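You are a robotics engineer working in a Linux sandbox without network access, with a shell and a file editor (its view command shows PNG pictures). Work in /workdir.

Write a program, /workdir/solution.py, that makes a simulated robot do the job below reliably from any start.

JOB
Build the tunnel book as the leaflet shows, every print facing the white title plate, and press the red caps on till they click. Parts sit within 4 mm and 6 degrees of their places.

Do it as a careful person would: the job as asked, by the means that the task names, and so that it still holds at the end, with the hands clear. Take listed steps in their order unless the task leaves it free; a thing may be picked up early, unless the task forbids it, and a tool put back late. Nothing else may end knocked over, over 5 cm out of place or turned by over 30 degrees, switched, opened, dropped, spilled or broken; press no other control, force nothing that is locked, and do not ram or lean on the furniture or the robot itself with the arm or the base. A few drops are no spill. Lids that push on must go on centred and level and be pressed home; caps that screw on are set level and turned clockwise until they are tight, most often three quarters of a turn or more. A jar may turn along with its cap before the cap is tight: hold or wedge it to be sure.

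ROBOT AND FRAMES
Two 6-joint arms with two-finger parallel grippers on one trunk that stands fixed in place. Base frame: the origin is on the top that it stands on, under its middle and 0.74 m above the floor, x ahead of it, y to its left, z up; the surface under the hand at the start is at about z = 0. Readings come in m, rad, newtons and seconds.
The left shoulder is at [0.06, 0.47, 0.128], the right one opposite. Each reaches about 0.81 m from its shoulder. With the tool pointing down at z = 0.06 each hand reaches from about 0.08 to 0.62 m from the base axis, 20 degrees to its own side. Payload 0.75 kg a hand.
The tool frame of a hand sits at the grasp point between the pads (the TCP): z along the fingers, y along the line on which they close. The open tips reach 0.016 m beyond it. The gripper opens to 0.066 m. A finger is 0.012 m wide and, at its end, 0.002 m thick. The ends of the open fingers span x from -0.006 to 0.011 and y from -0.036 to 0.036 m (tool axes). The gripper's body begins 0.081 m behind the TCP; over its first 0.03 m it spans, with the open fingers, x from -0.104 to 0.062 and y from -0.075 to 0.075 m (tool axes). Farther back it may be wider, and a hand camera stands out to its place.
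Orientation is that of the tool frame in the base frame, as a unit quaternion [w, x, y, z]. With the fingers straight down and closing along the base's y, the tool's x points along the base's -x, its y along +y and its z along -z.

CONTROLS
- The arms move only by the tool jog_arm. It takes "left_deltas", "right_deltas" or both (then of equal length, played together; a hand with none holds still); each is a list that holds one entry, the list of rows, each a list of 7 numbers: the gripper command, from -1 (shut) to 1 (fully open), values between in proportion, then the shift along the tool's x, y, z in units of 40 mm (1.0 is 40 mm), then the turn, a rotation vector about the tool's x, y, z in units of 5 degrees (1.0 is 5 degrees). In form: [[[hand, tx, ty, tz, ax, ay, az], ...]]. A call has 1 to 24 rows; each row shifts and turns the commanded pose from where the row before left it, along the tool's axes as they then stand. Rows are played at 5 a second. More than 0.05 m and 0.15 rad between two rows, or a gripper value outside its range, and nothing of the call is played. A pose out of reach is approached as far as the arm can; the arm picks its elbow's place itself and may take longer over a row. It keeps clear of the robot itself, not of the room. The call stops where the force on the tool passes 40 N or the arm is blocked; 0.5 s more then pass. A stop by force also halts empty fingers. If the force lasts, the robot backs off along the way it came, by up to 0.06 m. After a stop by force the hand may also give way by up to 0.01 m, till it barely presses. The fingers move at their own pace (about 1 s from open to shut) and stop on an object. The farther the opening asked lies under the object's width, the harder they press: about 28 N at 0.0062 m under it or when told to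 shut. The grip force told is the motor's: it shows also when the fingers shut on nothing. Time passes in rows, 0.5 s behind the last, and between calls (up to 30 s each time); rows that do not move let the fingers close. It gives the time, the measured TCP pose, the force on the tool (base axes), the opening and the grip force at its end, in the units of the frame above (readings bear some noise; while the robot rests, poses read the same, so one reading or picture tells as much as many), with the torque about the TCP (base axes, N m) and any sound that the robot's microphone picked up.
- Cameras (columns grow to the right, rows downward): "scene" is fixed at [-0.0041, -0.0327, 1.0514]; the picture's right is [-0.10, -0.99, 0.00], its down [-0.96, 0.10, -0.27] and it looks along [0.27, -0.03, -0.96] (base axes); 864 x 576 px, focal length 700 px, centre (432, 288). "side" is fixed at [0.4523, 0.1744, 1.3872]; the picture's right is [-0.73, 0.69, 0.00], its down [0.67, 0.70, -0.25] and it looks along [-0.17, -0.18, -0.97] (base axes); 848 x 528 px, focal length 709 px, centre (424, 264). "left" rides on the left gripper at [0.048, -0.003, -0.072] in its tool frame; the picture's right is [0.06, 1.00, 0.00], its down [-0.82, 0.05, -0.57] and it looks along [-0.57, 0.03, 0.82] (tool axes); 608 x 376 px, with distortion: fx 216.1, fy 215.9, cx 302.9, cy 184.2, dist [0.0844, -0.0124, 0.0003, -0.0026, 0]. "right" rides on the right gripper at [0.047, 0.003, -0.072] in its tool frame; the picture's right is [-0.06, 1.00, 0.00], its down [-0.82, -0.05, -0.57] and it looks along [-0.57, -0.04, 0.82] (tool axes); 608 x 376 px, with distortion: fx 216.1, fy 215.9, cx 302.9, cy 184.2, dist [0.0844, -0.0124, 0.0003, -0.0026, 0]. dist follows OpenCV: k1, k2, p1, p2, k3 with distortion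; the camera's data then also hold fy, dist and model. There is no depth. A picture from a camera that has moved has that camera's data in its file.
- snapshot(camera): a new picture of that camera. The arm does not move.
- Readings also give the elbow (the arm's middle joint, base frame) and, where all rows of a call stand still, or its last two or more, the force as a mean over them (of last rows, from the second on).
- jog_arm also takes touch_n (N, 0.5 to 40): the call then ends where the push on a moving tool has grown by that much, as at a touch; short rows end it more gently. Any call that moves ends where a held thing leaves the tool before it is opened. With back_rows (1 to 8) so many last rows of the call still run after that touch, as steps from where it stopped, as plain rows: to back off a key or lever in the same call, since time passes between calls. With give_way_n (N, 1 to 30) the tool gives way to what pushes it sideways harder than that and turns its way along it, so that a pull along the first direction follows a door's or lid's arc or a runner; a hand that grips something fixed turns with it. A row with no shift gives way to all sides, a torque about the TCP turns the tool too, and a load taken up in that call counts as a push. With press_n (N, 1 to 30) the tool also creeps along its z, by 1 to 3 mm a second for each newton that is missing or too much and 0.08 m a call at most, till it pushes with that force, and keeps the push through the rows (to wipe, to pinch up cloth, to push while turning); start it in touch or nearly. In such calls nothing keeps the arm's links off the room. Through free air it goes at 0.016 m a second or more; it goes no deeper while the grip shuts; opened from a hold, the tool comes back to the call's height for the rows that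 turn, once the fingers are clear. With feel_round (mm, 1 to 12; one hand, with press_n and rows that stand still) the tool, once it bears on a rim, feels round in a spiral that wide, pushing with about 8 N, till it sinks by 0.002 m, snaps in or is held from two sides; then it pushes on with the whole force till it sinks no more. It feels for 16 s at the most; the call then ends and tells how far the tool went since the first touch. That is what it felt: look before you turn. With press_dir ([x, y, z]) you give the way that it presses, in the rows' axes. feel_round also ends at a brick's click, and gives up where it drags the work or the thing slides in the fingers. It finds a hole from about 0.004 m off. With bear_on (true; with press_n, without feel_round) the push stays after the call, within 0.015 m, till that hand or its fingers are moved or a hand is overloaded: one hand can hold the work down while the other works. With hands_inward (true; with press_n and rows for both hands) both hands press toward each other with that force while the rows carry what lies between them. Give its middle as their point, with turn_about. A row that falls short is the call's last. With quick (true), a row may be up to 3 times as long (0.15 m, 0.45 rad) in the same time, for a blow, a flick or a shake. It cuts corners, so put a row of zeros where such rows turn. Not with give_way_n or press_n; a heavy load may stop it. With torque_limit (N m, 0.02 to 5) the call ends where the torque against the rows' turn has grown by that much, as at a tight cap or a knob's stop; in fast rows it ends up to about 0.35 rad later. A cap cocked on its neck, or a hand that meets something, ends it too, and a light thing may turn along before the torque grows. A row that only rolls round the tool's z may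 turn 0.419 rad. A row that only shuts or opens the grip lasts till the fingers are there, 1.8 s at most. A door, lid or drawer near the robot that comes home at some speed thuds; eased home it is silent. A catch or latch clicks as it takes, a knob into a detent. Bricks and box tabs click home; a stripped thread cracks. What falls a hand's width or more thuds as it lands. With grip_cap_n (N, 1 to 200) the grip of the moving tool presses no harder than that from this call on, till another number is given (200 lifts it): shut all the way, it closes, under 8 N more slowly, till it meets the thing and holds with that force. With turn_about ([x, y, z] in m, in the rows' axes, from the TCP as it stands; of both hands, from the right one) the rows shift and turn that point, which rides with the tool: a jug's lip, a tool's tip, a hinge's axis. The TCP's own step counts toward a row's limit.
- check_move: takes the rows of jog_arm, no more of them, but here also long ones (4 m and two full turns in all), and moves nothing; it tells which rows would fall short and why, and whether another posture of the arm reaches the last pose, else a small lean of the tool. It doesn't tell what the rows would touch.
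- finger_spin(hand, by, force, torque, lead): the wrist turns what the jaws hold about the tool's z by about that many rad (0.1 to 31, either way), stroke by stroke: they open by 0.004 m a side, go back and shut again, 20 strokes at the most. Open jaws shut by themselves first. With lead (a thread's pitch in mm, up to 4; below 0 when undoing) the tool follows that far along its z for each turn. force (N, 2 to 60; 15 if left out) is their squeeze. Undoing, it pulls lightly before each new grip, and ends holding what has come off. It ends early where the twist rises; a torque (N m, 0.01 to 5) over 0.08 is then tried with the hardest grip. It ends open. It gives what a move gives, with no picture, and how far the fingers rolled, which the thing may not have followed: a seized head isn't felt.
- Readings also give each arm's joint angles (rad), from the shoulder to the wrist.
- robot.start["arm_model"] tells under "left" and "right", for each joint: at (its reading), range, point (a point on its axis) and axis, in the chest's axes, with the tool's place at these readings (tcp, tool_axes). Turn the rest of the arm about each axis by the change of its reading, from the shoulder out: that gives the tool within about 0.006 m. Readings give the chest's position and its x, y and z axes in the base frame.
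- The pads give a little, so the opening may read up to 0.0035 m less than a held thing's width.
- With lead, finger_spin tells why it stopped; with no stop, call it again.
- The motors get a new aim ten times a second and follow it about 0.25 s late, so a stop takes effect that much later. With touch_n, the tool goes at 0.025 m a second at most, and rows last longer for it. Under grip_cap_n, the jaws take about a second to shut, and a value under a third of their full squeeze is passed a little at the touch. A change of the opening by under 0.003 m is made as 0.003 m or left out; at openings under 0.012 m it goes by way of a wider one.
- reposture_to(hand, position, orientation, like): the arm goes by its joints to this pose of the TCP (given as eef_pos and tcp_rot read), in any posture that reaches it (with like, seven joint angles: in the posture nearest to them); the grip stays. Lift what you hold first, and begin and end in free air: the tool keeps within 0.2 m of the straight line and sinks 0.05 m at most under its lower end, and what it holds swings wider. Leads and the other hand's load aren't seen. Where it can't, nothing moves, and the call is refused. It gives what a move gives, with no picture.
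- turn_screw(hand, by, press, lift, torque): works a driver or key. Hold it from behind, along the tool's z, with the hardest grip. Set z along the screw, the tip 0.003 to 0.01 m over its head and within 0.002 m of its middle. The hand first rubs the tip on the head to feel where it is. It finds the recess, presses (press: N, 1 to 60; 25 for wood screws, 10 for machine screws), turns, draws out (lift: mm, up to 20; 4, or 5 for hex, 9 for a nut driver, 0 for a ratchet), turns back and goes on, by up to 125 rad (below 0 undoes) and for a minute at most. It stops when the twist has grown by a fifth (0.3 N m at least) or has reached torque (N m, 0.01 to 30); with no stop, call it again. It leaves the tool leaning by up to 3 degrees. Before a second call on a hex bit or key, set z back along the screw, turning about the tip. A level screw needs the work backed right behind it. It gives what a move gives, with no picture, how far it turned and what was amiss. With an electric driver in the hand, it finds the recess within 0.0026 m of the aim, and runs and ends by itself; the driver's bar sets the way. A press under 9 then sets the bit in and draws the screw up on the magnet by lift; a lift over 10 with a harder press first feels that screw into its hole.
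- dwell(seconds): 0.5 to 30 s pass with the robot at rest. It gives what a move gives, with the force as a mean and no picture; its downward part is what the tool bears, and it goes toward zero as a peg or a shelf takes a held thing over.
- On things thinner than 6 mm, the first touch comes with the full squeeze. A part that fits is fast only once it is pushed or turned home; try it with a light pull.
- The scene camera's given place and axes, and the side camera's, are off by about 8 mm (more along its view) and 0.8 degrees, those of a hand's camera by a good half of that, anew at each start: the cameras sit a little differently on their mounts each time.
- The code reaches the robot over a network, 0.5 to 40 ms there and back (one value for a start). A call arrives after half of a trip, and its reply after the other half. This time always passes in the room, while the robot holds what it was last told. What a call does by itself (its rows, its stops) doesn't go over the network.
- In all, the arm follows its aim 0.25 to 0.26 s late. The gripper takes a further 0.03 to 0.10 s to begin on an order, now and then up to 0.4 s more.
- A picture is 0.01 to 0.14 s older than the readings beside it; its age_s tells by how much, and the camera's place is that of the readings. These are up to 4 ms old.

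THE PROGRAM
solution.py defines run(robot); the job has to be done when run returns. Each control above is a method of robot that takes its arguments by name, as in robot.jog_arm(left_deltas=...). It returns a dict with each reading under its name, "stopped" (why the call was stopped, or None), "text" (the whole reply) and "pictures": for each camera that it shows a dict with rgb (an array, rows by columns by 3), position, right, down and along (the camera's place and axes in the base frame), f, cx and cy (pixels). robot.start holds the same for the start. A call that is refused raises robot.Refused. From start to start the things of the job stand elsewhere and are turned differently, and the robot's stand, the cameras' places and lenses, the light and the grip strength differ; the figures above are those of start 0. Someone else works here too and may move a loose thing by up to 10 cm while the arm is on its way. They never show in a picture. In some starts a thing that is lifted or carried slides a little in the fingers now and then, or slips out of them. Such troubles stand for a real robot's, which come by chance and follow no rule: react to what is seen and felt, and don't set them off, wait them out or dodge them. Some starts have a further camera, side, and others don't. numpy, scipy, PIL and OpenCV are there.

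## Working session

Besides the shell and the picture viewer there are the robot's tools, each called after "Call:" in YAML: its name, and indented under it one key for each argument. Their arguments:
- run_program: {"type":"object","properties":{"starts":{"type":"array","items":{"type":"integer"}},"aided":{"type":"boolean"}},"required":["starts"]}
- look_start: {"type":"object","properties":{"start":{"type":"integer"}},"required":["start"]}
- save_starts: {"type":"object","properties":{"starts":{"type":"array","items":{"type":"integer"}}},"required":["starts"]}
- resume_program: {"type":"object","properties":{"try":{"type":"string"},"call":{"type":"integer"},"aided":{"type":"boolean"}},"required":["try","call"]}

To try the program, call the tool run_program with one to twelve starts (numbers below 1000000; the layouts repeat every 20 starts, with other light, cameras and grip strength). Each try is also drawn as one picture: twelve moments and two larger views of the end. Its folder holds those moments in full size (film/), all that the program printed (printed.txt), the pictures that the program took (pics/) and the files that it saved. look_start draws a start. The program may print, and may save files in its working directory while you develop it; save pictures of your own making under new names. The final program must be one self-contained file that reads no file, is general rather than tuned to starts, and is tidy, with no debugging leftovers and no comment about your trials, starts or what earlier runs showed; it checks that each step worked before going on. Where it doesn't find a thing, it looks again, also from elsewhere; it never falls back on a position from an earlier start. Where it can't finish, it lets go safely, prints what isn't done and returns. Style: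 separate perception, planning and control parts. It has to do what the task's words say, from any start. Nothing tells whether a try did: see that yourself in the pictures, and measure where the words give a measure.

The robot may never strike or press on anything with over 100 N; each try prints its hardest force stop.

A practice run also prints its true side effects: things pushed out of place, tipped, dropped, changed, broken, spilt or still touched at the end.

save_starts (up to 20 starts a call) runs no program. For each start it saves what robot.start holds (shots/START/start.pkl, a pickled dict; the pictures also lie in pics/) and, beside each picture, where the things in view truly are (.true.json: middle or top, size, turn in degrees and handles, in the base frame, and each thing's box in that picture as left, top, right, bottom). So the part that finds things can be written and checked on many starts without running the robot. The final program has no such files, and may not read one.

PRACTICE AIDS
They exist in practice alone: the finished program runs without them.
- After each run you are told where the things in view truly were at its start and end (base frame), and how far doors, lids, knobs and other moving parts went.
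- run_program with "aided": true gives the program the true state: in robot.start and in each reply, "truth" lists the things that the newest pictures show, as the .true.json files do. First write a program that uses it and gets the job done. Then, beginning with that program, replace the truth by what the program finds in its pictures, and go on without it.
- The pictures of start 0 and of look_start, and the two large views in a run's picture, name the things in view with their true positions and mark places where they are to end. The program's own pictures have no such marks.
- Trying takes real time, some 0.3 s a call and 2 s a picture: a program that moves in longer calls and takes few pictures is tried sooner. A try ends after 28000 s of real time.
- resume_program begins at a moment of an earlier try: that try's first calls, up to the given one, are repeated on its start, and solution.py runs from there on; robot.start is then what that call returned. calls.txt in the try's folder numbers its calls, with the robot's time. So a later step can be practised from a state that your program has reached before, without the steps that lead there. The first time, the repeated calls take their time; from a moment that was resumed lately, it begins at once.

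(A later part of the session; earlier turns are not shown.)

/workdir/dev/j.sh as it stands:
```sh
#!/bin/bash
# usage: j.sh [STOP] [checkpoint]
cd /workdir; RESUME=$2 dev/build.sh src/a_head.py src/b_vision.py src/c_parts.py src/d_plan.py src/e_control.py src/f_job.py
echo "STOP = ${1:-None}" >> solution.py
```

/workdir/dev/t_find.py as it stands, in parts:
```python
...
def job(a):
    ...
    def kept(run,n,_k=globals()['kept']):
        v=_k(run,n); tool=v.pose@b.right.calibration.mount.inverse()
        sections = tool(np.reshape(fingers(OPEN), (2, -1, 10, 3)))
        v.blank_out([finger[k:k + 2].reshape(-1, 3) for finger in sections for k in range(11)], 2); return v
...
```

```bash
cd /workdir && cat src/b_vision.py
```

```text
# ======================================================================================
# Perception: pictures, outlines, and the fit of one to the other
# ======================================================================================

WARMTH, BLUE, RED, REDNESS, ANY = range(5)
Outline = namedtuple("Outline", "points tangents sides channels")
Outline.__doc__ = "Points on edges, with the side on which the named colour channel is higher."
Box = namedtuple("Box", "pose half")


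def join(outlines):
    return Outline(*(np.concatenate(field) for field in zip(*outlines)))


def placed(outline, pose):
    return Outline(pose(outline.points), outline.tangents @ pose.R.T, outline.sides @ pose.R.T,
                   outline.channels)


def line(a, b, count, side, channel):
    a, b = np.array(a, float), np.array(b, float)
    points = a + np.outer((np.arange(count) + 0.5) / count, b - a)
    return Outline(points, np.tile(unit(b - a), (count, 1)), np.tile(side, (count, 1)).astype(float),
                   np.full(count, channel))


def arc(centre, radius, count, outward, channel, middle=0.0, span=2 * np.pi):
    angles = middle + span * ((np.arange(count) + 0.5) / count - 0.5)
    spokes = np.c_[np.cos(angles), np.sin(angles), np.zeros(count)]
    return Outline(centre + radius * spokes, np.cross(Z, spokes), outward * spokes, np.full(count, channel))


def rectangle_sides(low, high):
    """The ends and the outward normal of each side of a rectangle."""
    (x0, y0), (x1, y1) = low[:2], high[:2]
    return [((x0, y0), (x0, y1), -X), ((x1, y0), (x1, y1), X),
            ((x0, y0), (x1, y0), -Y), ((x0, y1), (x1, y1), Y)]


def block_outline(block, eye, spacing, channel):
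    """The silhouette of a low block against what it stands on."""
    lines = []
    for a, b, normal in rectangle_sides(*block):
        z = block[0][2] if (eye[:2] - a) @ normal[:2] > 0 else block[1][2]
        count = max(4, int(np.linalg.norm(np.subtract(b, a)) / spacing))
        lines.append(line((*a, z), (*b, z), count, -normal, channel))
    return join(lines)


def cylinder_sides(radius, z0, z1, eye, count, channel):
    """The two silhouette lines of a cylinder about the z axis."""
    bearing = np.arctan2(eye[1], eye[0])
    spread = np.arccos(min(1.0, radius / max(np.hypot(eye[0], eye[1]), 1e-9)))
    spokes = [np.array([np.cos(a), np.sin(a), 0]) for a in (bearing - spread, bearing + spread)]
    return join([line(radius * s + Z * z0, radius * s + Z * z1, count, -s, channel) for s in spokes])


def silhouette(solid, eye, count, channel):
    """The outline of a convex solid, given by points on it."""
    middle = solid.mean(0)
    ahead = unit(middle - eye)
    right = unit(np.cross(ahead, np.eye(3)[np.abs(ahead).argmin()]))
    rays = solid - eye
    flat = rays @ np.c_[right, np.cross(ahead, right)] / (rays @ ahead)[:, None]
    ring = cv2.convexHull(flat.astype(np.float32), returnPoints=False)[:, 0]
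    ring = np.r_[ring, ring[0]]
    lengths = np.r_[0, np.cumsum(np.linalg.norm(np.diff(flat[ring], axis=0), axis=1))]
    marks = (np.arange(count) + 0.5) / count * lengths[-1]
    k = np.searchsorted(lengths, marks) - 1
    a, b = solid[ring[k]], solid[ring[k + 1]]
    points = a + (b - a) * ((marks - lengths[k]) / np.diff(lengths)[k])[:, None]
    return Outline(points, unit(b - a), middle - points, np.full(count, channel))


def revolved(profile):
    """Points on a solid of revolution about the z axis, given by radii and heights."""
    return np.concatenate([arc(Z * height, radius, 40, 1, ANY).points for radius, height in profile])


def corners(low, high):
    return np.stack(np.meshgrid(*zip(low, high), indexing="ij"), -1).reshape(-1, 3)


def box_between(low, high):
    return Box(Pose(np.add(low, high) / 2), np.subtract(high, low) / 2)


def moved(pose, box):
    return Box(pose @ box.pose, box.half)


def entry(eye, rays, box):
    """At which multiple of each ray from the eye a box is entered; infinity for those that miss it."""
    origin, rays = (eye - box.pose.p) @ box.pose.R, rays @ box.pose.R
    rays = np.where(np.abs(rays) < 1e-9, 1e-9, rays)
    t0, t1 = (-box.half - origin) / rays, (box.half - origin) / rays
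    enter, leave = np.minimum(t0, t1).max(-1), np.maximum(t0, t1).min(-1)
    return np.where((enter < leave) & (enter > 0), enter, np.inf)


def hidden(eye, points, boxes):
    """Which points lie behind a box. A box doesn't hide what lies on or in itself."""
    result = np.zeros(len(points), bool)
    for box in boxes:
        result |= (entry(eye, points - eye, box) < 1) & (gaps(points, [box]) > 0.002)
    return result


def gaps(points, boxes):
    """About how far each point lies outside the nearest box."""
    return np.min([(np.abs((points - pose.p) @ pose.R) - half).max(-1) for pose, half in boxes], 0)


class View:
    """A picture with the pose of its camera."""

    def __init__(self, picture, pose):
        self.pose = pose
        self.rgb = np.asarray(picture["rgb"])
        self.focal = np.array([picture["f"], picture.get("fy", picture["f"])])
        self.centre = np.array([picture["cx"], picture["cy"]])
        self.lens = np.array(picture.get("dist", np.zeros(5)), float)
        self.smooth = cv2.GaussianBlur(self.rgb.astype(np.float32), (0, 0), 0.8)
        self.range = np.zeros(self.rgb.shape[:2], np.float32)
        self.range[4:-4, 4:-4] = 10.0

    def project(self, points):
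        local = (np.asarray(points, float) - self.pose.p) @ self.pose.R
        depth = np.maximum(local[..., 2], 1e-3)
        x, y = local[..., 0] / depth, local[..., 1] / depth
        k1, k2, p1, p2, k3 = self.lens
        r2 = np.minimum(x * x + y * y, 4.0)
        gain = 1 + r2 * (k1 + r2 * (k2 + r2 * k3))
        bent = np.stack([x * gain + 2 * p1 * x * y + p2 * (r2 + 2 * x * x),
                         y * gain + p1 * (r2 + 2 * y * y) + 2 * p2 * x * y], -1)
        return bent * self.focal + self.centre

    def rays(self, pixels):
        pixels = np.asarray(pixels, float)
        matrix = np.array([[self.focal[0], 0, self.centre[0]], [0, self.focal[1], self.centre[1]], [0, 0, 1]])
        flat = cv2.undistortPointsIter(pixels.reshape(-1, 1, 2), matrix, self.lens, None, None, (3, 30, 1e-6))
        flat = flat.reshape(pixels.shape)
        return unit(np.concatenate([flat, np.ones(flat.shape[:-1] + (1,))], -1) @ self.pose.R.T)

    def on_level(self, pixels, z):
        rays = self.rays(pixels)
        return self.pose.p + rays * ((z - self.pose.p[2]) / np.minimum(rays[..., 2], -1e-3))[..., None]

    @staticmethod
    def sample(image, pixels, interpolation=cv2.INTER_LINEAR):
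        """The image's values at an array of pixels of any shape."""
        count = pixels.size // 2
        grid = np.resize(np.clip(pixels, -100, 2000).astype(np.float32), (count // 256 + 1, 256, 2))
        values = cv2.remap(image, grid, None, interpolation).reshape(-1, *image.shape[2:])
        return values[:count].reshape(pixels.shape[:-1] + image.shape[2:])

    def colours(self, points):
        return self.sample(self.smooth, self.project(points))

    def depths(self, points):
        return (points - self.pose.p) @ self.pose.R[:, 2]

    def shows(self, points, pixels):
        depths = self.depths(points)
        return (depths > 0.02) & (depths < self.sample(self.range, pixels, cv2.INTER_NEAREST))

    def sees(self, points, boxes=()):
        return self.shows(points, self.project(points)) & ~hidden(self.pose.p, points, boxes)

    def blank_out(self, solids, margin):
        """Leave out what lies behind these convex sets of points."""
        cover = np.full_like(self.range, 10.0)
        for depth, k in sorted(((float(self.depths(solid).min()), k) for k, solid in enumerate(solids)), reverse=True):
            hull = cv2.convexHull(np.clip(self.project(solids[k]), -3000, 3000).astype(np.int32))
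            cv2.fillConvexPoly(cover, hull, depth)
            cv2.polylines(cover, [hull], True, depth, 2 * margin)
        self.range = np.minimum(self.range, cover)

    def normals(self, outline):
        """Where an outline's points fall in the picture, and the normals to their high side."""
        pixels = self.project(outline.points)
        along = unit(self.project(outline.points + 1e-4 * outline.tangents) - pixels)
        normals = along[..., ::-1] * (-1, 1)
        side = ((self.project(outline.points + 1e-4 * outline.sides) - pixels) * normals).sum(-1)
        return pixels, normals * np.where(side < 0, -1, 1)[..., None]

    @staticmethod
    def strength(change, channels):
        """How well a change of colour across an edge suits the edge's channel."""
        red, green, blue = np.moveaxis(change, -1, 0)
        contrast = np.sqrt((red ** 2 + green ** 2 + blue ** 2) / 3 + (red - blue) ** 2 + (red - green) ** 2)
        return np.choose(channels, [red - blue, blue, red, red - green + 0.5 * np.abs(green), contrast])

    def support(self, outline, shifts, rotations, width):
        """How well the picture bears out an outline at each of many poses, from -1 to 1."""
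        points, tangents, sides = (np.einsum("nij,pj->npi", rotations, field) for field in outline[:3])
        points = points + shifts[:, None]
        pixels, normals = self.normals(Outline(points, tangents, sides, None))
        change = self.sample(self.smooth, pixels + width * normals) - self.sample(self.smooth, pixels - width * normals)
        strength = self.strength(change, outline.channels)
        return (strength / (np.abs(strength) + 25) * self.shows(points, pixels)).mean(1)

    def edge_profiles(self, outline, reach):
        """The strength of the expected edge across each outline point, at half-pixel steps."""
        pixels, normals = self.normals(outline)
        offsets = np.arange(-reach - 1, reach + 1.01, 0.5)
        across = pixels[:, None] + offsets[None, :, None] * normals[:, None]
        along = np.c_[-normals[:, 1], normals[:, 0]][:, None]
        colours = np.mean([self.sample(self.smooth, across + s * along, cv2.INTER_CUBIC) for s in (-0.8, 0, 0.8)], 0)
        return pixels, normals, offsets[1:-1], self.strength(colours[:, 2:] - colours[:, :-2], outline.channels[:, None])

    def match(self, outline, reach, boxes=()):
        """The outline points that have an edge within reach: points, edge pixels, normals, number tried."""
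        shown = self.sees(outline.points, boxes)
        outline = Outline(*(field[shown] for field in outline))
        if not shown.any():
            return outline.points, np.zeros((0, 2)), np.zeros((0, 2)), 0
        pixels, normals, offsets, strength = self.edge_profiles(outline, reach)
        before, here, after = strength[:, :-2], strength[:, 1:-1], strength[:, 2:]
        peaks = np.where((here >= before) & (here > after), here, 0)
        rows = np.arange(len(peaks))
        best = np.argmax(peaks * np.exp(-0.5 * (offsets[1:-1] / reach) ** 2), 1)
        a, b, c = before[rows, best], here[rows, best], after[rows, best]
        shift = offsets[1:-1][best] + 0.25 * (a - c) / np.minimum(a - 2 * b + c, -1e-6)
        found = peaks[rows, best] > 3.0
        return outline.points[found], (pixels + shift[:, None] * normals)[found], normals[found], len(rows)

    def misfit(self, points, edges, normals, pivot):
        """How far the edges lie from the points (px), and how a nudge of the points moves them."""
        pixels = self.project(points)
        slope = np.stack([((self.project(points + 1e-5 * axis) - pixels) * normals).sum(1) / 1e-5
                          for axis in np.eye(3)], 1)
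        return ((edges - pixels) * normals).sum(1), np.c_[slope, np.cross(points - pivot, slope)]


Fit = namedtuple("Fit", "pose information agreeing tried")
EDGE_NOISE = 0.6


def edge_equations(misses, slopes, reach):
    weights = 1 / (1 + (misses / (0.22 * reach)) ** 2) / EDGE_NOISE ** 2
    return slopes.T @ (slopes * weights[:, None]), slopes.T @ (weights * misses)


def fit_camera(view, outline_from, boxes, prior, reaches):
    """Move a view's camera so that a known outline lies on the picture's edges."""
    start = view.pose
    for reach in reaches:
        points, edges, normals, tried = view.match(outline_from(view.pose.p), reach, boxes)
        for _ in range(3):
            misses, slopes = view.misfit(points, edges, normals, view.pose.p)
            information, pull = edge_equations(misses, -slopes, reach)
            view.pose = view.pose.nudged(np.linalg.solve(information + prior, pull + prior @ view.pose.step_to(start)))
    return Fit(view.pose, information, int((np.abs(misses) < 0.8).sum()), tried)


def fit_thing(views, outline_from, start, boxes, prior, reaches, pivot=None):
    """Move a thing so that its outline lies on the edges of one or more pictures.

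    The prior tells how far the thing may shift and turn about the pivot, a point of the kit frame.
    """
    first = pose = Pose(start.p if pivot is None else pivot)
    thing = first.inverse() @ start
    for reach in reaches:
        matches = [view.match(placed(outline_from((pose @ thing).inverse()(view.pose.p)), pose @ thing), reach, boxes)
                   for view in views]
        own = [pose.inverse()(match[0]) for match in matches]
        for _ in range(3):
            terms = [view.misfit(pose(points), match[1], match[2], pose.p)
                     for view, points, match in zip(views, own, matches)]
            misses, slopes = (np.concatenate(field) for field in zip(*terms))
            information, pull = edge_equations(misses, slopes, reach)
            pose = pose.nudged(np.linalg.solve(information + prior, pull + prior @ pose.step_to(first)))
    return Fit(pose @ thing, information, int((np.abs(misses) < 0.8).sum()), sum(match[3] for match in matches))


def search_thing(views, outline_from, start, frame, steps, count=3, width=1.5):
    """The best of many poses of a thing, each a step of shifts along and turns about a frame's axes."""
    turns = Rotation.from_rotvec(steps[:, 3:] @ frame.R.T).as_matrix()
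    shifts, rotations = frame.p + steps[:, :3] @ frame.R.T + turns @ (start.p - frame.p), turns @ start.R
    scores = np.zeros(len(steps))
    for view in views:
        outline = outline_from(start.inverse()(view.pose.p))
        for part in np.array_split(np.arange(len(steps)), len(steps) // 2000 + 1):
            scores[part] += view.support(outline, shifts[part], rotations[part], width)
    return [Pose(shifts[k], rotations[k]) for k in np.argsort(-scores)[:count]]


def sweep(reaches, paces):
    """A grid of steps that go so far either way in each of the six coordinates."""
    axes = [np.arange(-count, count + 1) * pace for pace, count in zip(paces, np.round(np.divide(reaches, paces)))]
    return np.stack(np.meshgrid(*axes, indexing="ij"), -1).reshape(-1, 6)


def level_sweep(reach, pace):
    return sweep((reach, reach, 0, 0, 0, 0), [pace] * 6)


def scatter(spreads, count):
    """Random steps with these spreads in the six coordinates."""
    return np.random.default_rng(0).normal(size=(count, 6)) * spreads


def trust(shifts, turns, axes=np.eye(3)):
    """The information matrix of a pose known to within these shifts and turns along the given axes."""
    frame = np.kron(np.eye(2), axes)
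    return frame @ np.diag(1 / np.r_[np.broadcast_to(shifts, 3), np.broadcast_to(turns, 3)] ** 2) @ frame.T


# --------------------------------------------------------------------------------------
# The kit's fixtures, and the calibration of an arm against them
# --------------------------------------------------------------------------------------

def fixture_outline(eye, slots=(), holes=HOLES):
    """The edges of base, holder, rack and board as seen from a place, with the empty slots and holes."""
    parts = [block_outline(HOLDER, eye, 0.015, WARMTH), block_outline(RACK, eye, 0.015, WARMTH)]
    parts += [arc(np.r_[hole, BASE_Z], HOLE_RADIUS, 14, 1, WARMTH) for hole in holes]
    parts += [line((*a, BASE_Z), (*b, BASE_Z), 5, -normal, BLUE) for a, b, normal in rectangle_sides(*PLATE)]
    parts += [line((*a, FLOOR_Z), (*b, FLOOR_Z), 30, normal, ANY) for a, b, normal in rectangle_sides(*BOARD)]
    for rim, top in zip(rectangle_sides(*FENCE), rectangle_sides(*BASE)):
        slopes = [((a - eye[:2]) @ normal[:2]) / (eye[2] - z) for (a, _, normal), z in ((rim, FENCE[1][2]), (top, BASE_Z))]
        (a, b, normal), z = (rim, FLOOR_Z) if slopes[0] < 0 else (rim, FENCE[1][2]) if slopes[0] > slopes[1] else (top, BASE_Z)
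        parts.append(line((*a, z), (*b, z), 14, -normal, WARMTH))
    for x in slots:
        for s in (-1, 1):
            lip = np.array([x + s * SLOT_HALF[0], 0, BASE_Z - SLOT_CHAMFER])
            parts.append(line(lip - 0.052 * Y, lip + 0.052 * Y, 8, s * X, WARMTH))
    return join(parts)


def search_kit(view):
    """Where the kit stands in the frame of a view that looks down on it, to a few millimetres."""
    cell, size = 0.003, 360
    axis = (np.arange(size) - size // 2) * cell
    middle = view.on_level(view.centre, 0.033)
    grid = np.stack(np.broadcast_arrays(middle[0] + axis[:, None], middle[1] + axis[None], 0.033), -1)
    pixels = view.project(grid)
    colours = view.sample(view.smooth, pixels)
    shown = cv2.erode(view.shows(grid, pixels).astype(np.uint8), np.ones((5, 5), np.uint8))
    warmth = cv2.GaussianBlur((colours[..., 0] - colours[..., 2]) / (colours.sum(-1) + 60), (0, 0), 1.3)
    slope = np.stack(np.gradient(warmth), -1) * shown[..., None]
    slope = (slope / (np.linalg.norm(slope, axis=-1, keepdims=True) + 0.012)).astype(np.float32)
    outline = join([block_outline(block, Z, 0.004, WARMTH) for block in (FENCE, HOLDER, RACK)]
                   + [arc(np.r_[hole, 0], HOLE_RADIUS, 14, 1, WARMTH) for hole in HOLES])
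    half, best = 120, (-1.0, None)
    for yaw in np.radians(np.arange(-24, 24.1, 2)):
        for scale in (0.95, 1.0, 1.05):
            turned = placed(outline, Pose(R=turn(Z * yaw)))
            cells = np.round(turned.points[:, :2] * scale / cell).astype(int) + half
            stencil = np.zeros((2 * half + 1, 2 * half + 1, 2), np.float32)
            stencil[cells[:, 0], cells[:, 1]] = turned.sides[:, :2]
            score = cv2.matchTemplate(slope, stencil, cv2.TM_CCORR)
            i, j = np.unravel_index(score.argmax(), score.shape)
            if score[i, j] > best[0]:
                best = score[i, j], Pose(grid[i + half, j + half] * (1, 1, 0), turn(Z * yaw))
    return best[1]


class Calibration:
    """Where an arm's tool and camera truly are in the kit frame, given its motors' readings.

    The unknowns are the kit's place and turn, the joints' offsets, the sag of shoulder and
    elbow, and the error of the camera's mount.
    """

    KIT, OFFSETS, SAG, MOUNT = slice(0, 6), slice(6, 12), slice(12, 14), slice(14, 20)
    SPREAD = np.r_[0.04, 0.04, 0.002, 0.002, 0.002, 0.05, 0.001, [0.03] * 5, 0.004, 0.004, [0.006] * 3, [0.008] * 3]
    UNMODELLED = np.diag(np.r_[[0.0003] * 3, [0.0015] * 3] ** 2)

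    def __init__(self, chain, mount):
        self.chain, self.mount = chain, mount
        self.restart(Pose())

    def restart(self, kit):
        self.expected = np.zeros(20)
        self.expected[self.KIT] = Pose().step_to(kit)
        self.expected[self.SAG] = -0.002, 0.010
        self.values = self.expected.copy()
        self.covariance = np.diag(self.SPREAD ** 2)
        self.sightings = []

    def bend(self, q, values):
        """How far the links stand from the motors' angles."""
        bend = values[self.OFFSETS].copy()
        bend[1:3] += values[self.SAG] * (np.sin(q[1] + 0.2), np.sin(q[1] + q[2]))
        return bend

    def kit(self):
        return Pose().nudged(self.values[self.KIT])

    def tool(self, q, values=None):
        values = self.values if values is None else values
        return Pose().nudged(values[self.KIT]).inverse() @ self.chain.pose(q + self.bend(q, values))

    def camera(self, q, values=None):
        values = self.values if values is None else values
        return self.tool(q, values) @ self.mount.nudged(values[self.MOUNT])

    def solve(self, tool, seed=None):
        """The motor angles that truly bring the tool to a pose, or None."""
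        target = self.kit() @ tool
        seed = self.chain.usual_posture(target) if seed is None else seed
        links = self.chain.solve(target, seed + self.bend(seed, self.values))
        if links is None:
            return None
        q = links - self.bend(links - self.bend(links, self.values), self.values)
        return q if self.chain.allows(q) else None

    def slopes(self, q):
        camera = self.camera(q)
        return np.stack([camera.step_to(self.camera(q, self.values + 1e-4 * e)) / 1e-4 for e in np.eye(20)], 1)

    def camera_doubt(self, q):
        """The covariance of the camera's predicted pose."""
        slopes = self.slopes(q)
        return slopes @ self.covariance @ slopes.T + self.UNMODELLED

    def add(self, q, fit):
        """Take in a camera pose that was measured against the kit."""
        doubt = np.linalg.inv(fit.information + trust(0.05, 0.2)) + self.UNMODELLED
        self.sightings.append((q, fit.pose, np.linalg.inv(doubt), self.slopes(q)))
        if len(self.sightings) < 8:
            self.sightings = [(q, pose, weight, self.slopes(q)) for q, pose, weight, _ in self.sightings]
        for _ in range(2):
            information = np.diag(1 / self.SPREAD ** 2)
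            pull = information @ (self.expected - self.values)
            for q, pose, weight, slopes in self.sightings:
                miss = self.camera(q).step_to(pose)
                weight = weight / (1 + miss @ weight @ miss / 25) if len(self.sightings) > 4 else weight
                information += slopes.T @ weight @ slopes
                pull += slopes.T @ weight @ miss
            self.covariance = np.linalg.inv(information)
            self.values = self.values + self.covariance @ pull
```

```bash
cd /workdir && sed -i 's/tool=v.pose@b.right.calibration.mount.inverse()/C=b.right.calibration; tool=v.pose@C.mount.nudged(C.values[C.MOUNT]).inverse()/' dev/t_find.py && sed -i 's/Pool(4)/Pool(2)/' dev/t_find.py && OMP_NUM_THREADS=1 timeout 550 python3 dev/t_find.py
```

```text
start4 10s r3.6/1>1>1 98% | r2.2/4>5>1 96% | - | c2.9/4>3>1 100% | c2.6/2>2>1 100% | c2.5/3>1>1 68% | c1.5/3>1>2 100% | -
start7 5s r1.8/2>1>1 94% | r1.7/1>1>1 93% | - | c0.8/1>2>1 100% | c0.9/1>1>2 100% | c0.8/2>2>1 100% | c0.5/3>2>2 67% tilt 180/180 | -
start9 5s r1.2/1>1>1 87% | r0.4/1>4>0 98% | - | c1.7/1>1>1 100% | c0.8/1>1>1 100% | c0.8/1>1>1 100% | c0.9/2>1>1 100% | -
start10 5s r1.6/1>1>1 89% | r0.9/2>1>1 88% | - | c1.8/0>0>1 100% | c1.6/2>1>1 100% | c0.8/2>2>1 100% | c0.8/1>2>1 100% | -
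start11 5s r1.6/1>1>1 90% | r1.4/1>2>1 85% | - | c1.8/1>1>1 100% | c1.4/4>4>1 100% | c1.3/3>1>1 100% | c0.8/2>2>1 100% | -
start12 5s r1.6/2>2>1 88% | r1.3/8>6>1 99% tilt 35/35 | - | c1.8/1>1>1 100% | c1.2/3>1>1 95% tilt 90/90 | c0.8/2>2>1 100% | c0.8/1>1>1 85% | -
start13 5s r1.7/1>1>1 93% | r1.6/1>3>1 96% | - | c1.5/5>4>1 100% | c1.1/3>2>1 100% | c0.6/4>3>2 100% | c0.6/1>1>1 100% | -
start14 10s r3.0/2>2>1 91% tilt 13/13 | r3.0/1>1>1 94% | - | c3.4/1>1>1 100% | c1.9/1>1>1 72% | c1.9/3>3>1 100% | c0.9/1>1>0 100% | -
start15 5s r1.7/1>2>0 95% | r1.6/1>1>0 91% | - | c1.8/1>1>1 100% | c0.9/2>2>0 100% | c0.8/1>1>0 100% | c0.8/1>3>1 100% | -
start16 5s r1.7/1>1>1 99% | r1.6/3>1>1 93% | - | c1.7/1>1>1 100% | c1.8/1>1>1 100% | c1.2/6>2>1 100% | c0.8/1>0>0 100% | -
start17 5s r1.5/2>2>1 89% tilt 12/13 | r0.6/1>1>2 90% | - | c1.5/3>3>1 100% | c0.8/1>2>1 100% | c1.0/1>2>1 87% tilt 90/87 | c0.8/3>1>1 100% | -
start18 5s r1.7/1>2>0 89% | r1.3/0>1>1 91% | - | c1.0/1>2>1 100% | c0.9/3>2>1 91% tilt 90/90 | c0.8/1>1>0 100% | c0.9/1>1>1 100% | -
start10 5s r1.9/7>4>1 84% tilt 3/4 | r0.2/179[19. -4. 48.]
start4 7s r1.0/17 | r0.7/103[  4. -66.  49.]
start11 1s c0.8/5>3>0 97% tilt 90/87 | -
```

```bash
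cd /workdir && cat src/d_plan.py
```

```text
# ======================================================================================
# Planning: the hand's shape, what stands in its way, and paths between poses
# ======================================================================================

OPEN, NEARLY_SHUT, TIP = 0.066, 0.003, 0.016
HAND_BLOCKS = [((-0.030, -0.075, -0.105), (0.030, 0.075, -0.075)), ((-0.030, -0.030, -0.230), (0.030, 0.030, -0.105)),
               ((0.030, -0.014, -0.095), (0.062, 0.014, -0.062)), ((-0.108, -0.024, -0.137), (-0.030, 0.024, -0.096))]
FINGER_SECTIONS = [(TIP, -0.006, 0.006, 0.002), (-0.05, -0.007, 0.028, 0.020), (-0.075, -0.008, 0.020, 0.025)]
LINK_RADIUS = 0.035
LEAFLET = moved(Pose((0.21, 0, 0), turn(0.5 * Y)), box_between((0, -0.22, 0), (0.15, 0.22, 0.33)))
WALLS = [((-1.0, -0.7, 0), (1.0, -0.6, 1.5)), ((0.37, -1.0, 0), (0.5, 1.0, 1.5))]
TRUNK = [((-0.052, -0.052, 0), (0.052, 0.052, 0.05)), ((-0.05, -0.042, 0), (0.042, 0.042, 0.11)),
         ((-0.15, -0.03, 0), (0.03, 0.03, 1.1))]


def lattice(low, high, spacing):
    """Points on the faces of a block."""
    axes = [np.linspace(a, b, int(np.ceil((b - a) / spacing)) + 1) for a, b in zip(low, high)]
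    points = np.stack(np.meshgrid(*axes, indexing="ij"), -1).reshape(-1, 3)
    return points[((points == low) | (points == high)).any(1)]


def finger_points():
    """Points on the finger of the +y side, when shut; its sections give z, both ends in x, and the thickness."""
    depths, *sizes = np.array(FINGER_SECTIONS[::-1]).T
    sections = [(z, *(np.interp(z, depths, size) for size in sizes)) for z in np.arange(TIP, depths[0], -0.006)]
    return np.array([(x, y, z) for z, back, front, thickness in sections
                     for x in np.linspace(back, front, 5) for y in (0, thickness)])


FINGER, HAND = finger_points(), np.concatenate([lattice(*block, 0.013) for block in HAND_BLOCKS])


def fingers(opening):
    return [(FINGER + Y * opening / 2) * (1, side, 1) for side in (-1, 1)]


def hand_points(opening):
    return np.concatenate(fingers(opening) + [HAND])


def link_boxes(calibration, q):
    """The upper arm and the forearm."""
    joints = calibration.kit().inverse()(calibration.chain.frames(q)[1][[1, 2, 4]])
    boxes = []
    for a, b in zip(joints, joints[1:]):
        along = unit(b - a)
        across = unit(np.cross(Z, along))
        half = np.array([np.linalg.norm(b - a) / 2, 0, 0]) + LINK_RADIUS
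        boxes.append(Box(Pose((a + b) / 2, np.c_[along, across, np.cross(along, across)]), half))
    return boxes


def arm_boxes(calibration, q):
    blocks = HAND_BLOCKS + [((-0.028, -0.055, -0.075), (0.028, 0.055, TIP))]
    return link_boxes(calibration, q) + [moved(calibration.tool(q), box_between(*block)) for block in blocks]


def gap(points, boxes, limit=0.05):
    """The least distance from any of the points to any of the boxes, up to a limit."""
    least = limit
    for pose, half in boxes:
        beyond = np.abs((points - pose.p) @ pose.R) - half
        farthest = np.maximum(np.maximum(beyond[:, 0], beyond[:, 1]), beyond[:, 2])
        near = farthest < least
        if near.any():
            least = min(least, (np.linalg.norm(np.maximum(beyond[near], 0), axis=1) + np.minimum(farthest[near], 0)).min())
    return least


def joint_line(q0, q1, pace=0.08):
    count = int(np.abs((q1 - q0) / (1, 1, 1, 1.6, 1.6, 1.6)).max() / pace) + 1
    return [q0 + (q1 - q0) * k / count for k in range(1, count + 1)]


def tool_line(calibration, q, goal, pace=0.025):
    """Joint angles along a straight move of the tool, or None."""
    start = calibration.tool(q)
    step = start.step_to(goal)
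    count = int(max(np.linalg.norm(step[:3]), 0.25 * np.linalg.norm(step[3:])) / pace) + 1
    path = []
    for k in range(1, count + 1):
        before, q = q, calibration.solve(start.nudged(step * k / count), q)
        if q is None or np.abs(q - before).max() > 1:
            return None
        path.append(q)
    return path


class Part:
    """A piece of the kit, and where it was last seen."""

    def __init__(self, kind, pose, name=None):
        self.kind, self.pose, self.name = kind, pose, name or kind
        self.built = self.snapped = False

    def box(self):
        return moved(self.pose, box_between(*BLOCKS[self.kind]))

    def middle(self):
        return self.box().pose.p

    def points(self):
        return lattice(*BLOCKS[self.kind], 0.01)


class World:
    """What stands where, as boxes in the kit frame, and which arms and grasps have failed at the step in hand."""

    def __init__(self, arms):
        self.arms = arms
        self.setbacks = []
        self.parts = [Part("card", Pose((x, RACK_Y, FLOOR_Z))) for x in RACK_X]
        self.parts += [Part("pillar", Pose((x, HOLDER_Y, FLOOR_Z))) for x in np.roll(HOLDER_X, -1)]

    def other(self, arm):
        return self.arms[arm is self.arms[0]]

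    def nearest_arm(self, place):
        return self.arms[int(place[1] < 0)]

    def of_kind(self, kind, built):
        return [part for part in self.parts if part.kind == kind and part.built == built]

    def standing(self, arm, *without):
        """The fixtures, the walls, the trunk and the parts that no hand holds."""
        absent = without + tuple(arm.load for arm in self.arms)
        tops = [box_between((*low[:2], high[2] - 0.0002), high) for low, high in (BASE, HOLDER, RACK)]
        return ([box_between(*block) for block in (FENCE, BASE, HOLDER, RACK, *WALLS)] + tops + [LEAFLET]
                + [moved(arm.calibration.kit().inverse(), box_between(*block)) for block in TRUNK]
                + [part.box() for part in self.parts if part not in absent])

    def around(self, arm, *without):
        """All that may be in the way of an arm or its camera, but for board and table."""
        other = self.other(arm)
        return self.standing(arm, *without) + arm_boxes(other.calibration, other.q)

    def empty(self, kind, places):
        """Those slots (x) or holes (x, y) of the base in which no part stands."""
        taken = [part.pose.p for part in self.of_kind(kind, True)]
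        return [place for place in places if all(np.abs(p[:np.size(place)] - place).max() > 0.01 for p in taken)]


SUNK_FLOORS = [moved(Pose(-0.004 * Z), box) for box in FLOORS]
FINISHED_BOOK = box_between((-0.086, -0.084, 0), (0.086, 0.084, CAP_Z + CAP_HEIGHT))


class Room:
    """The free room of one arm with what it carries, among a set of obstacles."""

    LINK = lattice((-1, -1, -1), (1, 1, 1), 0.7)

    def __init__(self, calibration, points, obstacles):
        self.calibration, self.points, self.obstacles = calibration, points, obstacles + FLOORS

    def clearance(self, q):
        forearm = link_boxes(self.calibration, q)[1]
        return gap(np.r_[self.calibration.tool(q)(self.points), forearm.pose(self.LINK * forearm.half)], self.obstacles)

    def free(self, a, b, least):
        """Whether the straight way of the joints between two postures keeps its distance."""
        return all(self.clearance(q) >= least for q in joint_line(a, b, 0.035))

    def raised(self, q, lift):
        """A path up by so much, drawn in towards the shoulder if the arm's reach needs it."""
        tool = self.calibration.tool(q)
        inward = unit((self.calibration.kit().inverse()(self.calibration.chain.points[0]) - tool.p) * (1, 1, 0))
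        for back in (0, 0.4, 0.8):
            path = tool_line(self.calibration, q, tool.shifted(lift * (Z + back * inward))) if lift else [q]
            if path:
                return path
        return None

    def over_the_top(self, start, goal, least):
        """The lowest way up, across and down, as three legs; or None."""
        heights = [self.calibration.tool(q).p[2] for q in (start, goal)]
        for level in (0, 0.08, 0.13, 0.18, 0.215, 0.25, 0.29, 0.34):
            up, down = (self.raised(q, max(0, level - height)) for q, height in zip((start, goal), heights))
            if up and down and min(map(self.clearance, up + down)) >= 0.6 * least:
                if self.free(up[-1], down[-1], min(0.02, 0.9 * self.clearance(up[-1]), 0.9 * self.clearance(down[-1]))
                             if level else 0.02) and min(self.clearance(up[-1]), self.clearance(down[-1])) > 0.012:
                    return [up, joint_line(up[-1], down[-1]), down[-2::-1] + [goal]]
        return None

    def detour(self, start, goal, least):
        """A way by random postures, grown from both ends until they meet; or None."""
        chance = np.random.default_rng(0)
        trees = [[[start]], [[goal]]]
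        for count in range(800):
            tree, far = trees[count % 2], trees[1 - count % 2]
            route = tree[chance.integers(len(tree))]
            q = route[-1] + chance.normal(size=6) * chance.choice((0.05, 0.15, 0.3))
            tool = self.calibration.tool(q)
            if not (self.calibration.chain.allows(q) and tool.p[2] < 0.4 and tool.R[2, 2] < -0.5
                    and self.clearance(q) > 1.5 * least and self.free(route[-1], q, least)):
                continue
            tree.append(route + [q])
            nearest = min(far, key=lambda other: np.abs(other[-1] - q).sum())
            if self.free(q, nearest[-1], least):
                stops = (tree[-1] + nearest[::-1])[::1 - 2 * (count % 2)]
                legs = []
                while len(stops) > 1:
                    k = max(k for k in range(1, len(stops)) if k == 1 or self.free(stops[0], stops[k], least))
                    legs.append(joint_line(stops[0], stops[k], 0.04))
                    stops = stops[k:]
                return legs
        return None

    def path(self, start, goal):
        """Joint angles from one posture to another that keep their distance, with a halt at each corner; or None."""
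        least = min(0.012, self.clearance(start) - 0.001, self.clearance(goal) - 0.001)
        legs = self.over_the_top(start, goal, least) or self.detour(start, goal, least)
        return legs and [q for leg in legs for q in leg + leg[-1:] * (len(leg) > 1)]


def upward(tool):
    """The way up that keeps each finger in its own plane."""
    return unit(Z - tool.R[2, 1] * tool.R[:, 1])


def ease(arm, tool, opening, obstacles, rise=0.04):
    """How comfortably an arm holds its tool at a pose and rises from it: 1 at best, 0 where it can't."""
    if tool.R[2, 2] > -0.68:
        return 0.0
    q = arm.calibration.solve(tool)
    top = q if q is None else arm.calibration.solve(tool.shifted(rise * Z), q)
    if top is None or abs(top[5] - q[5]) > 1:
        return 0.0
    tips = tool(np.concatenate(fingers(opening)))
    if gap(tips, FLOORS) < 0.0005:
        return 0.0
    tips = np.concatenate([tips + lift * rise * upward(tool) for lift in (0, 0.5, 1)])
    body = Room(arm.calibration, HAND, obstacles)
    return max(0.0, min(1.0, gap(tips, obstacles + SUNK_FLOORS) / 0.0055, min(body.clearance(q), body.clearance(top)) / 0.016,
                        (top[2] - 0.2) / 0.35, (3.1 - abs(q[5])) / 0.25))


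def viewpoints(arm, part, azimuths, obstacles):
    """Tool poses from which the camera looks down on a part, above the fingers in its picture; the best first."""
    found, target, everything = [], part.middle(), obstacles + [part.box()]
    distance = 0.12 if part.kind == "cap" else 0.14
    for farther, lean in [(farther, lean) for farther in (0, 0.04, 0.09) for lean in (10, 25, 40)]:
        for azimuth in azimuths:
            axes = leaning(azimuth, lean)
            sight = axes @ arm.calibration.mount.R @ unit((0, -0.47, 1))
            eye = target - (distance + farther) * sight
            tool = Pose(eye - axes @ arm.calibration.mount.p, axes)
            if not hidden(eye, target[None], obstacles)[0] and (part.kind != "pillar" or abs(sight @ part.pose.R[:, 2]) < 0.96):
                if ease(arm, tool, OPEN, everything, 0) > 0.9 and gap(tool(hand_points(OPEN)), everything + FLOORS) > 0.012:
                    roll = abs(arm.calibration.solve(tool)[5] - arm.q[5])
                    askew = abs(heading(azimuth) @ part.pose.R[:, 0]) * (part.kind == "rail")
                    found.append((25 * farther + lean / 15 + 0.2 * roll + 3 * askew, tool))
        if len(found) > 3:
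            break
    return [tool for _, tool in sorted(found, key=lambda option: option[0])]


def fingertip(arm, point, obstacles, way=np.zeros(3)):
    """The easiest pose in which the nearly shut fingers stand on a point and can draw it along a way; with its ease."""
    options = []
    for lean in (0, 15, 30):
        for axes in (leaning(azimuth, lean) for azimuth in range(0, 360, 20)):
            tool = Pose(point - axes @ (0.004 * -np.sign(lean), 0, TIP), axes)
            value = min(ease(arm, pose, NEARLY_SHUT, obstacles, 0.025) for pose in (tool, tool.shifted(way)))
            roll = abs(arm.calibration.solve(tool)[5] - arm.q[5]) if value else 0
            options.append((min(value, 0.7) - 0.01 * lean - 0.02 * roll, value, tool))
    return max(options, key=lambda option: option[0])[1:]


def hovers(arm, point, axes, offset):
    """Poses of the load from which a point shows beside it, at about an offset in its axes.

    For each distance there is a choice of poses, in which the hand leans ever farther out to reach.
    """
    across = unit(np.cross(point - arm.shoulder, Z))
    leans = [turn(across * angle) @ axes for angle in np.radians((0, 12, 24))]
    return [[Pose(point - leaned @ (np.array(offset) * (farther, farther, 1)), leaned) for leaned in leans]
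            for farther in (1.0, 1.25, 0.85)]


# --------------------------------------------------------------------------------------
# Grasps, and transfers of the loose parts
# --------------------------------------------------------------------------------------

WIDTHS = {"card": 2 * CARD_HALF[0], "pillar": 2 * PILLAR_RADIUS, "rail": 2 * RAIL_HALF[1], "cap": 2 * CAP_RADIUS}
OPENINGS = {"card": 0.020, "pillar": 0.032, "rail": 0.044, "cap": 0.030}
RISES = {"card": 0.04, "pillar": 0.10, "rail": 0.04, "cap": 0.04}
SPINS = {kind: [Pose(R=turn(Z * angle)) for angle in np.radians(np.arange(0, 360, pace))]
         for kind, pace in (("pillar", 15), ("rail", 180), ("cap", 20))}
Transfer = namedtuple("Transfer", "ease arm part grasp source place")


def tip_grasp(lean, along=0.0, spare=0.002):
    """The tool's pose on a low part that it holds by its fingertips, which end just above the part's bottom."""
    axes = leaning(0, lean)
    height = spare + 0.004 * abs(axes[2, 2]) + 0.006 * abs(axes[2, 0]) if abs(lean) < 45 else 0.008
    return Pose((along, 0, height) - axes[:, 2] * (TIP - 0.004), axes)


def stem_grasp(lean, depth):
    """The tool's pose low on a pillar, whose axis passes so far beyond the TCP; the camera sees the foot from the side."""
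    axes = leaning(0, -lean)
    return Pose(0.038 * Z - depth * axes[:, 2], axes)


def drag_direction(arm, place, tilt, obstacles):
    """The way in which to tilt and drag a pillar at its hole: as nearly round the shoulder as there is room for."""
    radial = unit((place.p - arm.shoulder) * (1, 1, 0))
    points = arm.shape()
    points = points[(place @ arm.held.inverse())(points)[:, 2] > place.p[2] + 0.02]

    def room(angle):
        tilted = Pose((*place.p[:2], BASE_Z), turn(np.cross(Z, turn(Z * angle) @ radial) * tilt) @ place.R)
        tool = tilted @ arm.held.inverse()
        q = arm.calibration.solve(tool, arm.q)
        return -1 if q is None else min(0.006, Room(arm.calibration, points, obstacles).clearance(q)) - 0.003 * abs(np.cos(angle))

    return turn(Z * max(np.radians((90, -90, 65, -65, 115, -115)), key=room)) @ radial


FITTING_GRASPS = {"pillar": [stem_grasp(35, 0.006)], "rail": [tip_grasp(lean) for lean in (0, 15, 30)],
                  "cap": [tip_grasp(lean, spare=0.003) for lean in (0, 15, 25, 35)]}
CARRYING_GRASPS = {"pillar": FITTING_GRASPS["pillar"] + [stem_grasp(lean, 0.014) for lean in (45, -45, 90)],
                   "rail": [tip_grasp(lean, along, spare) for spare in (0.002, 0.004) for along in (0, 0.025, -0.025)
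                            for lean in (0, 15, 30, -15)],
                   "cap": [tip_grasp(lean) for lean in (0, 20, 35, -20, 50, -50, 60, 140, -140, 90, 70, 110, 180)]}


class Mover:
    """Works out how a loose part gets to its seat: at once, or by way of a place on the table in front of the board."""

    GOOD, FAIR = 0.85, 0.3

    def __init__(self, world, part):
        self.world, self.part, self.kind = world, part, part.kind
        self.known = {}

    def best(self, arm, grasp, poses, extra=()):
        """The easiest of some poses of the part for a grasp, with its ease."""
        key = (arm.side, id(grasp), len(extra), np.array([np.c_[pose.R, pose.p] for pose in poses]).tobytes())
            bearers = self.world.of_kind("pillar", True) + self.world.of_kind("rail", True) if poses[0].p[2] > RAIL_Z + 0.004 else []
            obstacles = self.world.standing(arm, self.part, *bearers) + list(extra)
            level = [pose for pose in poses if self.kind == "rail" or abs(pose.R[2, 1]) < 0.1]
            eases = [ease(arm, pose @ grasp, OPENINGS[self.kind], obstacles) for pose in level]
            rolls = [abs(arm.calibration.solve(pose @ grasp)[5]) if value else 0 for pose, value in zip(level, eases)]
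            slants = [abs(np.sin(2 * np.arccos(np.clip(pose.R[2, 2], -1, 1)))) for pose in level]
            choice = np.argmax(eases - 0.01 * np.array(rolls) - 0.3 * np.array(slants)) if level else None
            self.known[key] = (eases[choice], level[choice]) if level else (0.0, None)

    def transfer(self, grasps, source, places, extra=(), arms=None):
        """The first good transfer by either arm from a pose to one of the places, else the best that is fair."""
        fair = []
        for grasp in grasps:
            for arm in sorted(arms or self.world.arms, key=lambda arm: np.linalg.norm(arm.shoulder - places[0].p)):
                taking, spun = self.best(arm, grasp, [source @ spin for spin in SPINS[self.kind]], extra)
                if taking >= self.FAIR:
                    giving, place = self.best(arm, grasp, places)
                    caution = 0.7 ** min(2, self.world.setbacks.count((arm, grasp)))
                    fair.append(Transfer(min(taking, giving) * caution, arm, self.part, grasp, spun, place))
                    if fair[-1].ease >= self.GOOD:
                        return fair[-1]
        return max((transfer for transfer in fair if transfer.ease >= self.FAIR), key=lambda t: t.ease, default=None)

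    def direct(self, source, seat, extra=()):
        """A transfer to a seat. Rails and caps need the steadier hand, which is that of the seat's own side."""
        if source.R[2, 2] < 0.998:
            return None
        arms = self.world.arms if self.kind == "pillar" else [self.world.nearest_arm(seat.p)]
        return self.transfer(FITTING_GRASPS[self.kind], source, [seat @ spin for spin in SPINS[self.kind]], extra, arms)

    def spots(self):
        """Free places for the part on the table in front of the board."""
        arm = self.world.arms[0]
        obstacles = self.world.standing(arm, self.part) + [box_between(*BOARD)]
        middle = arm.calibration.kit().inverse().p[1]
        if self.kind == "rail":
            spots = [Pose((x, middle + y, 0), turn(Z * np.pi / 2)) for y in (0.03, 0.06, 0, 0.09, -0.04, -0.08, -0.15)
                     for x in (-0.185, -0.2, -0.175)]
        else:
            spots = [Pose((x, middle + y, 0)) for y in (-0.13, -0.17, 0.15, 0.19, 0.11, -0.09, -0.05, 0.05, 0, -0.21)
                     for x in (-0.185, -0.225)]
        return [spot for spot in spots if gap(spot(self.part.points()), obstacles) > 0.017]

    def settings(self, rest):
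        """Poses in which to let go of the part so that it comes to rest as given."""
        tilts = np.radians((0, 10, -10, 18, -18) if self.kind == "cap" else (0,))
        return [(rest @ spin @ Pose(R=turn(Y * tilt))).shifted(Z * (0.0005 + 0.01 * abs(tilt)))
                for tilt in tilts for spin in SPINS[self.kind]]

    def deposit(self, arm, preferred):
        """A pose in which an arm can put down the part as it sits in its hand: a preferred one, or any on the table."""
        grasp, choices = arm.held.inverse(), [[pose] for pose in preferred]
        choices += [self.settings(spot) for spot in self.spots()]
        if self.kind == "cap":
            choices += [self.settings(resting(self.kind, spot.p, heading(azimuth))) for spot in self.spots()[:3]
                        for azimuth in range(0, 360, 45)]
        options = (self.best(arm, grasp, poses) for poses in choices)
        return next((pose for value, pose in options if value >= 0.5 * self.FAIR), None)

    def relay(self, seat):
        """A transfer that brings the part nearer to a pose from which it can be fitted; or None."""
        grasps, source = CARRYING_GRASPS[self.kind], self.part.pose
        spots = [spot for spot in self.spots() if np.linalg.norm(spot.p - source.p) > 0.01 or source.R[2, 2] < 0.9]
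        for least in (self.GOOD, self.FAIR):
            for spot in spots:
                there = self.transfer(grasps, source, self.settings(spot))
                onward = there and self.direct(spot, seat)
                if onward and onward.ease >= least:
                    return there
        if source.R[2, 2] > 0.9 or self.kind == "rail":
            return next(filter(None, (self.transfer(grasps, source, self.settings(spot)) for spot in spots)), None)
        for spot in spots:
            for azimuth in range(0, 360, 45):
                lying = resting(self.kind, spot.p, heading(azimuth))
                there = self.transfer(grasps, source, self.settings(lying))
                onward = there and self.transfer(grasps, lying, self.settings(spot))
                if onward and onward.ease >= self.GOOD:
                    return there
        return None

    def pull(self):
        """How a fingertip on its top can draw the part to where it has more room: arm, tool pose and way; or None."""
        middle, points = self.part.middle(), self.part.pose(self.part.points())
        top = middle + Z * (1 - entry(middle + Z, -Z, self.part.box()))
        obstacles = self.world.standing(self.world.arms[0], self.part)
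        walls = obstacles + [box_between(*BOARD)] * int(middle[2] < FLOOR_Z)
        front = unit(np.array([-0.15, -0.1, middle[2]]) - middle)

        def room(way):
            return sum(gap(points + share * way, walls, 0.02) for share in (0.3, 1)) + 0.2 * way @ front

        for way in sorted((0.03 * heading(azimuth) for azimuth in range(0, 360, 30)), key=room, reverse=True)[:4]:
            for arm in sorted(self.world.arms, key=lambda arm: np.linalg.norm(arm.shoulder - middle)):
                value, tool = fingertip(arm, top, self.world.standing(arm, self.part), way)
                if value > 0.5 * self.FAIR:
                    return arm, tool, way
        return None
```

```bash
cd /workdir && dev/j.sh None && python3 -m pyflakes solution.py 2>/dev/null | head
```

```text
(no output)
```

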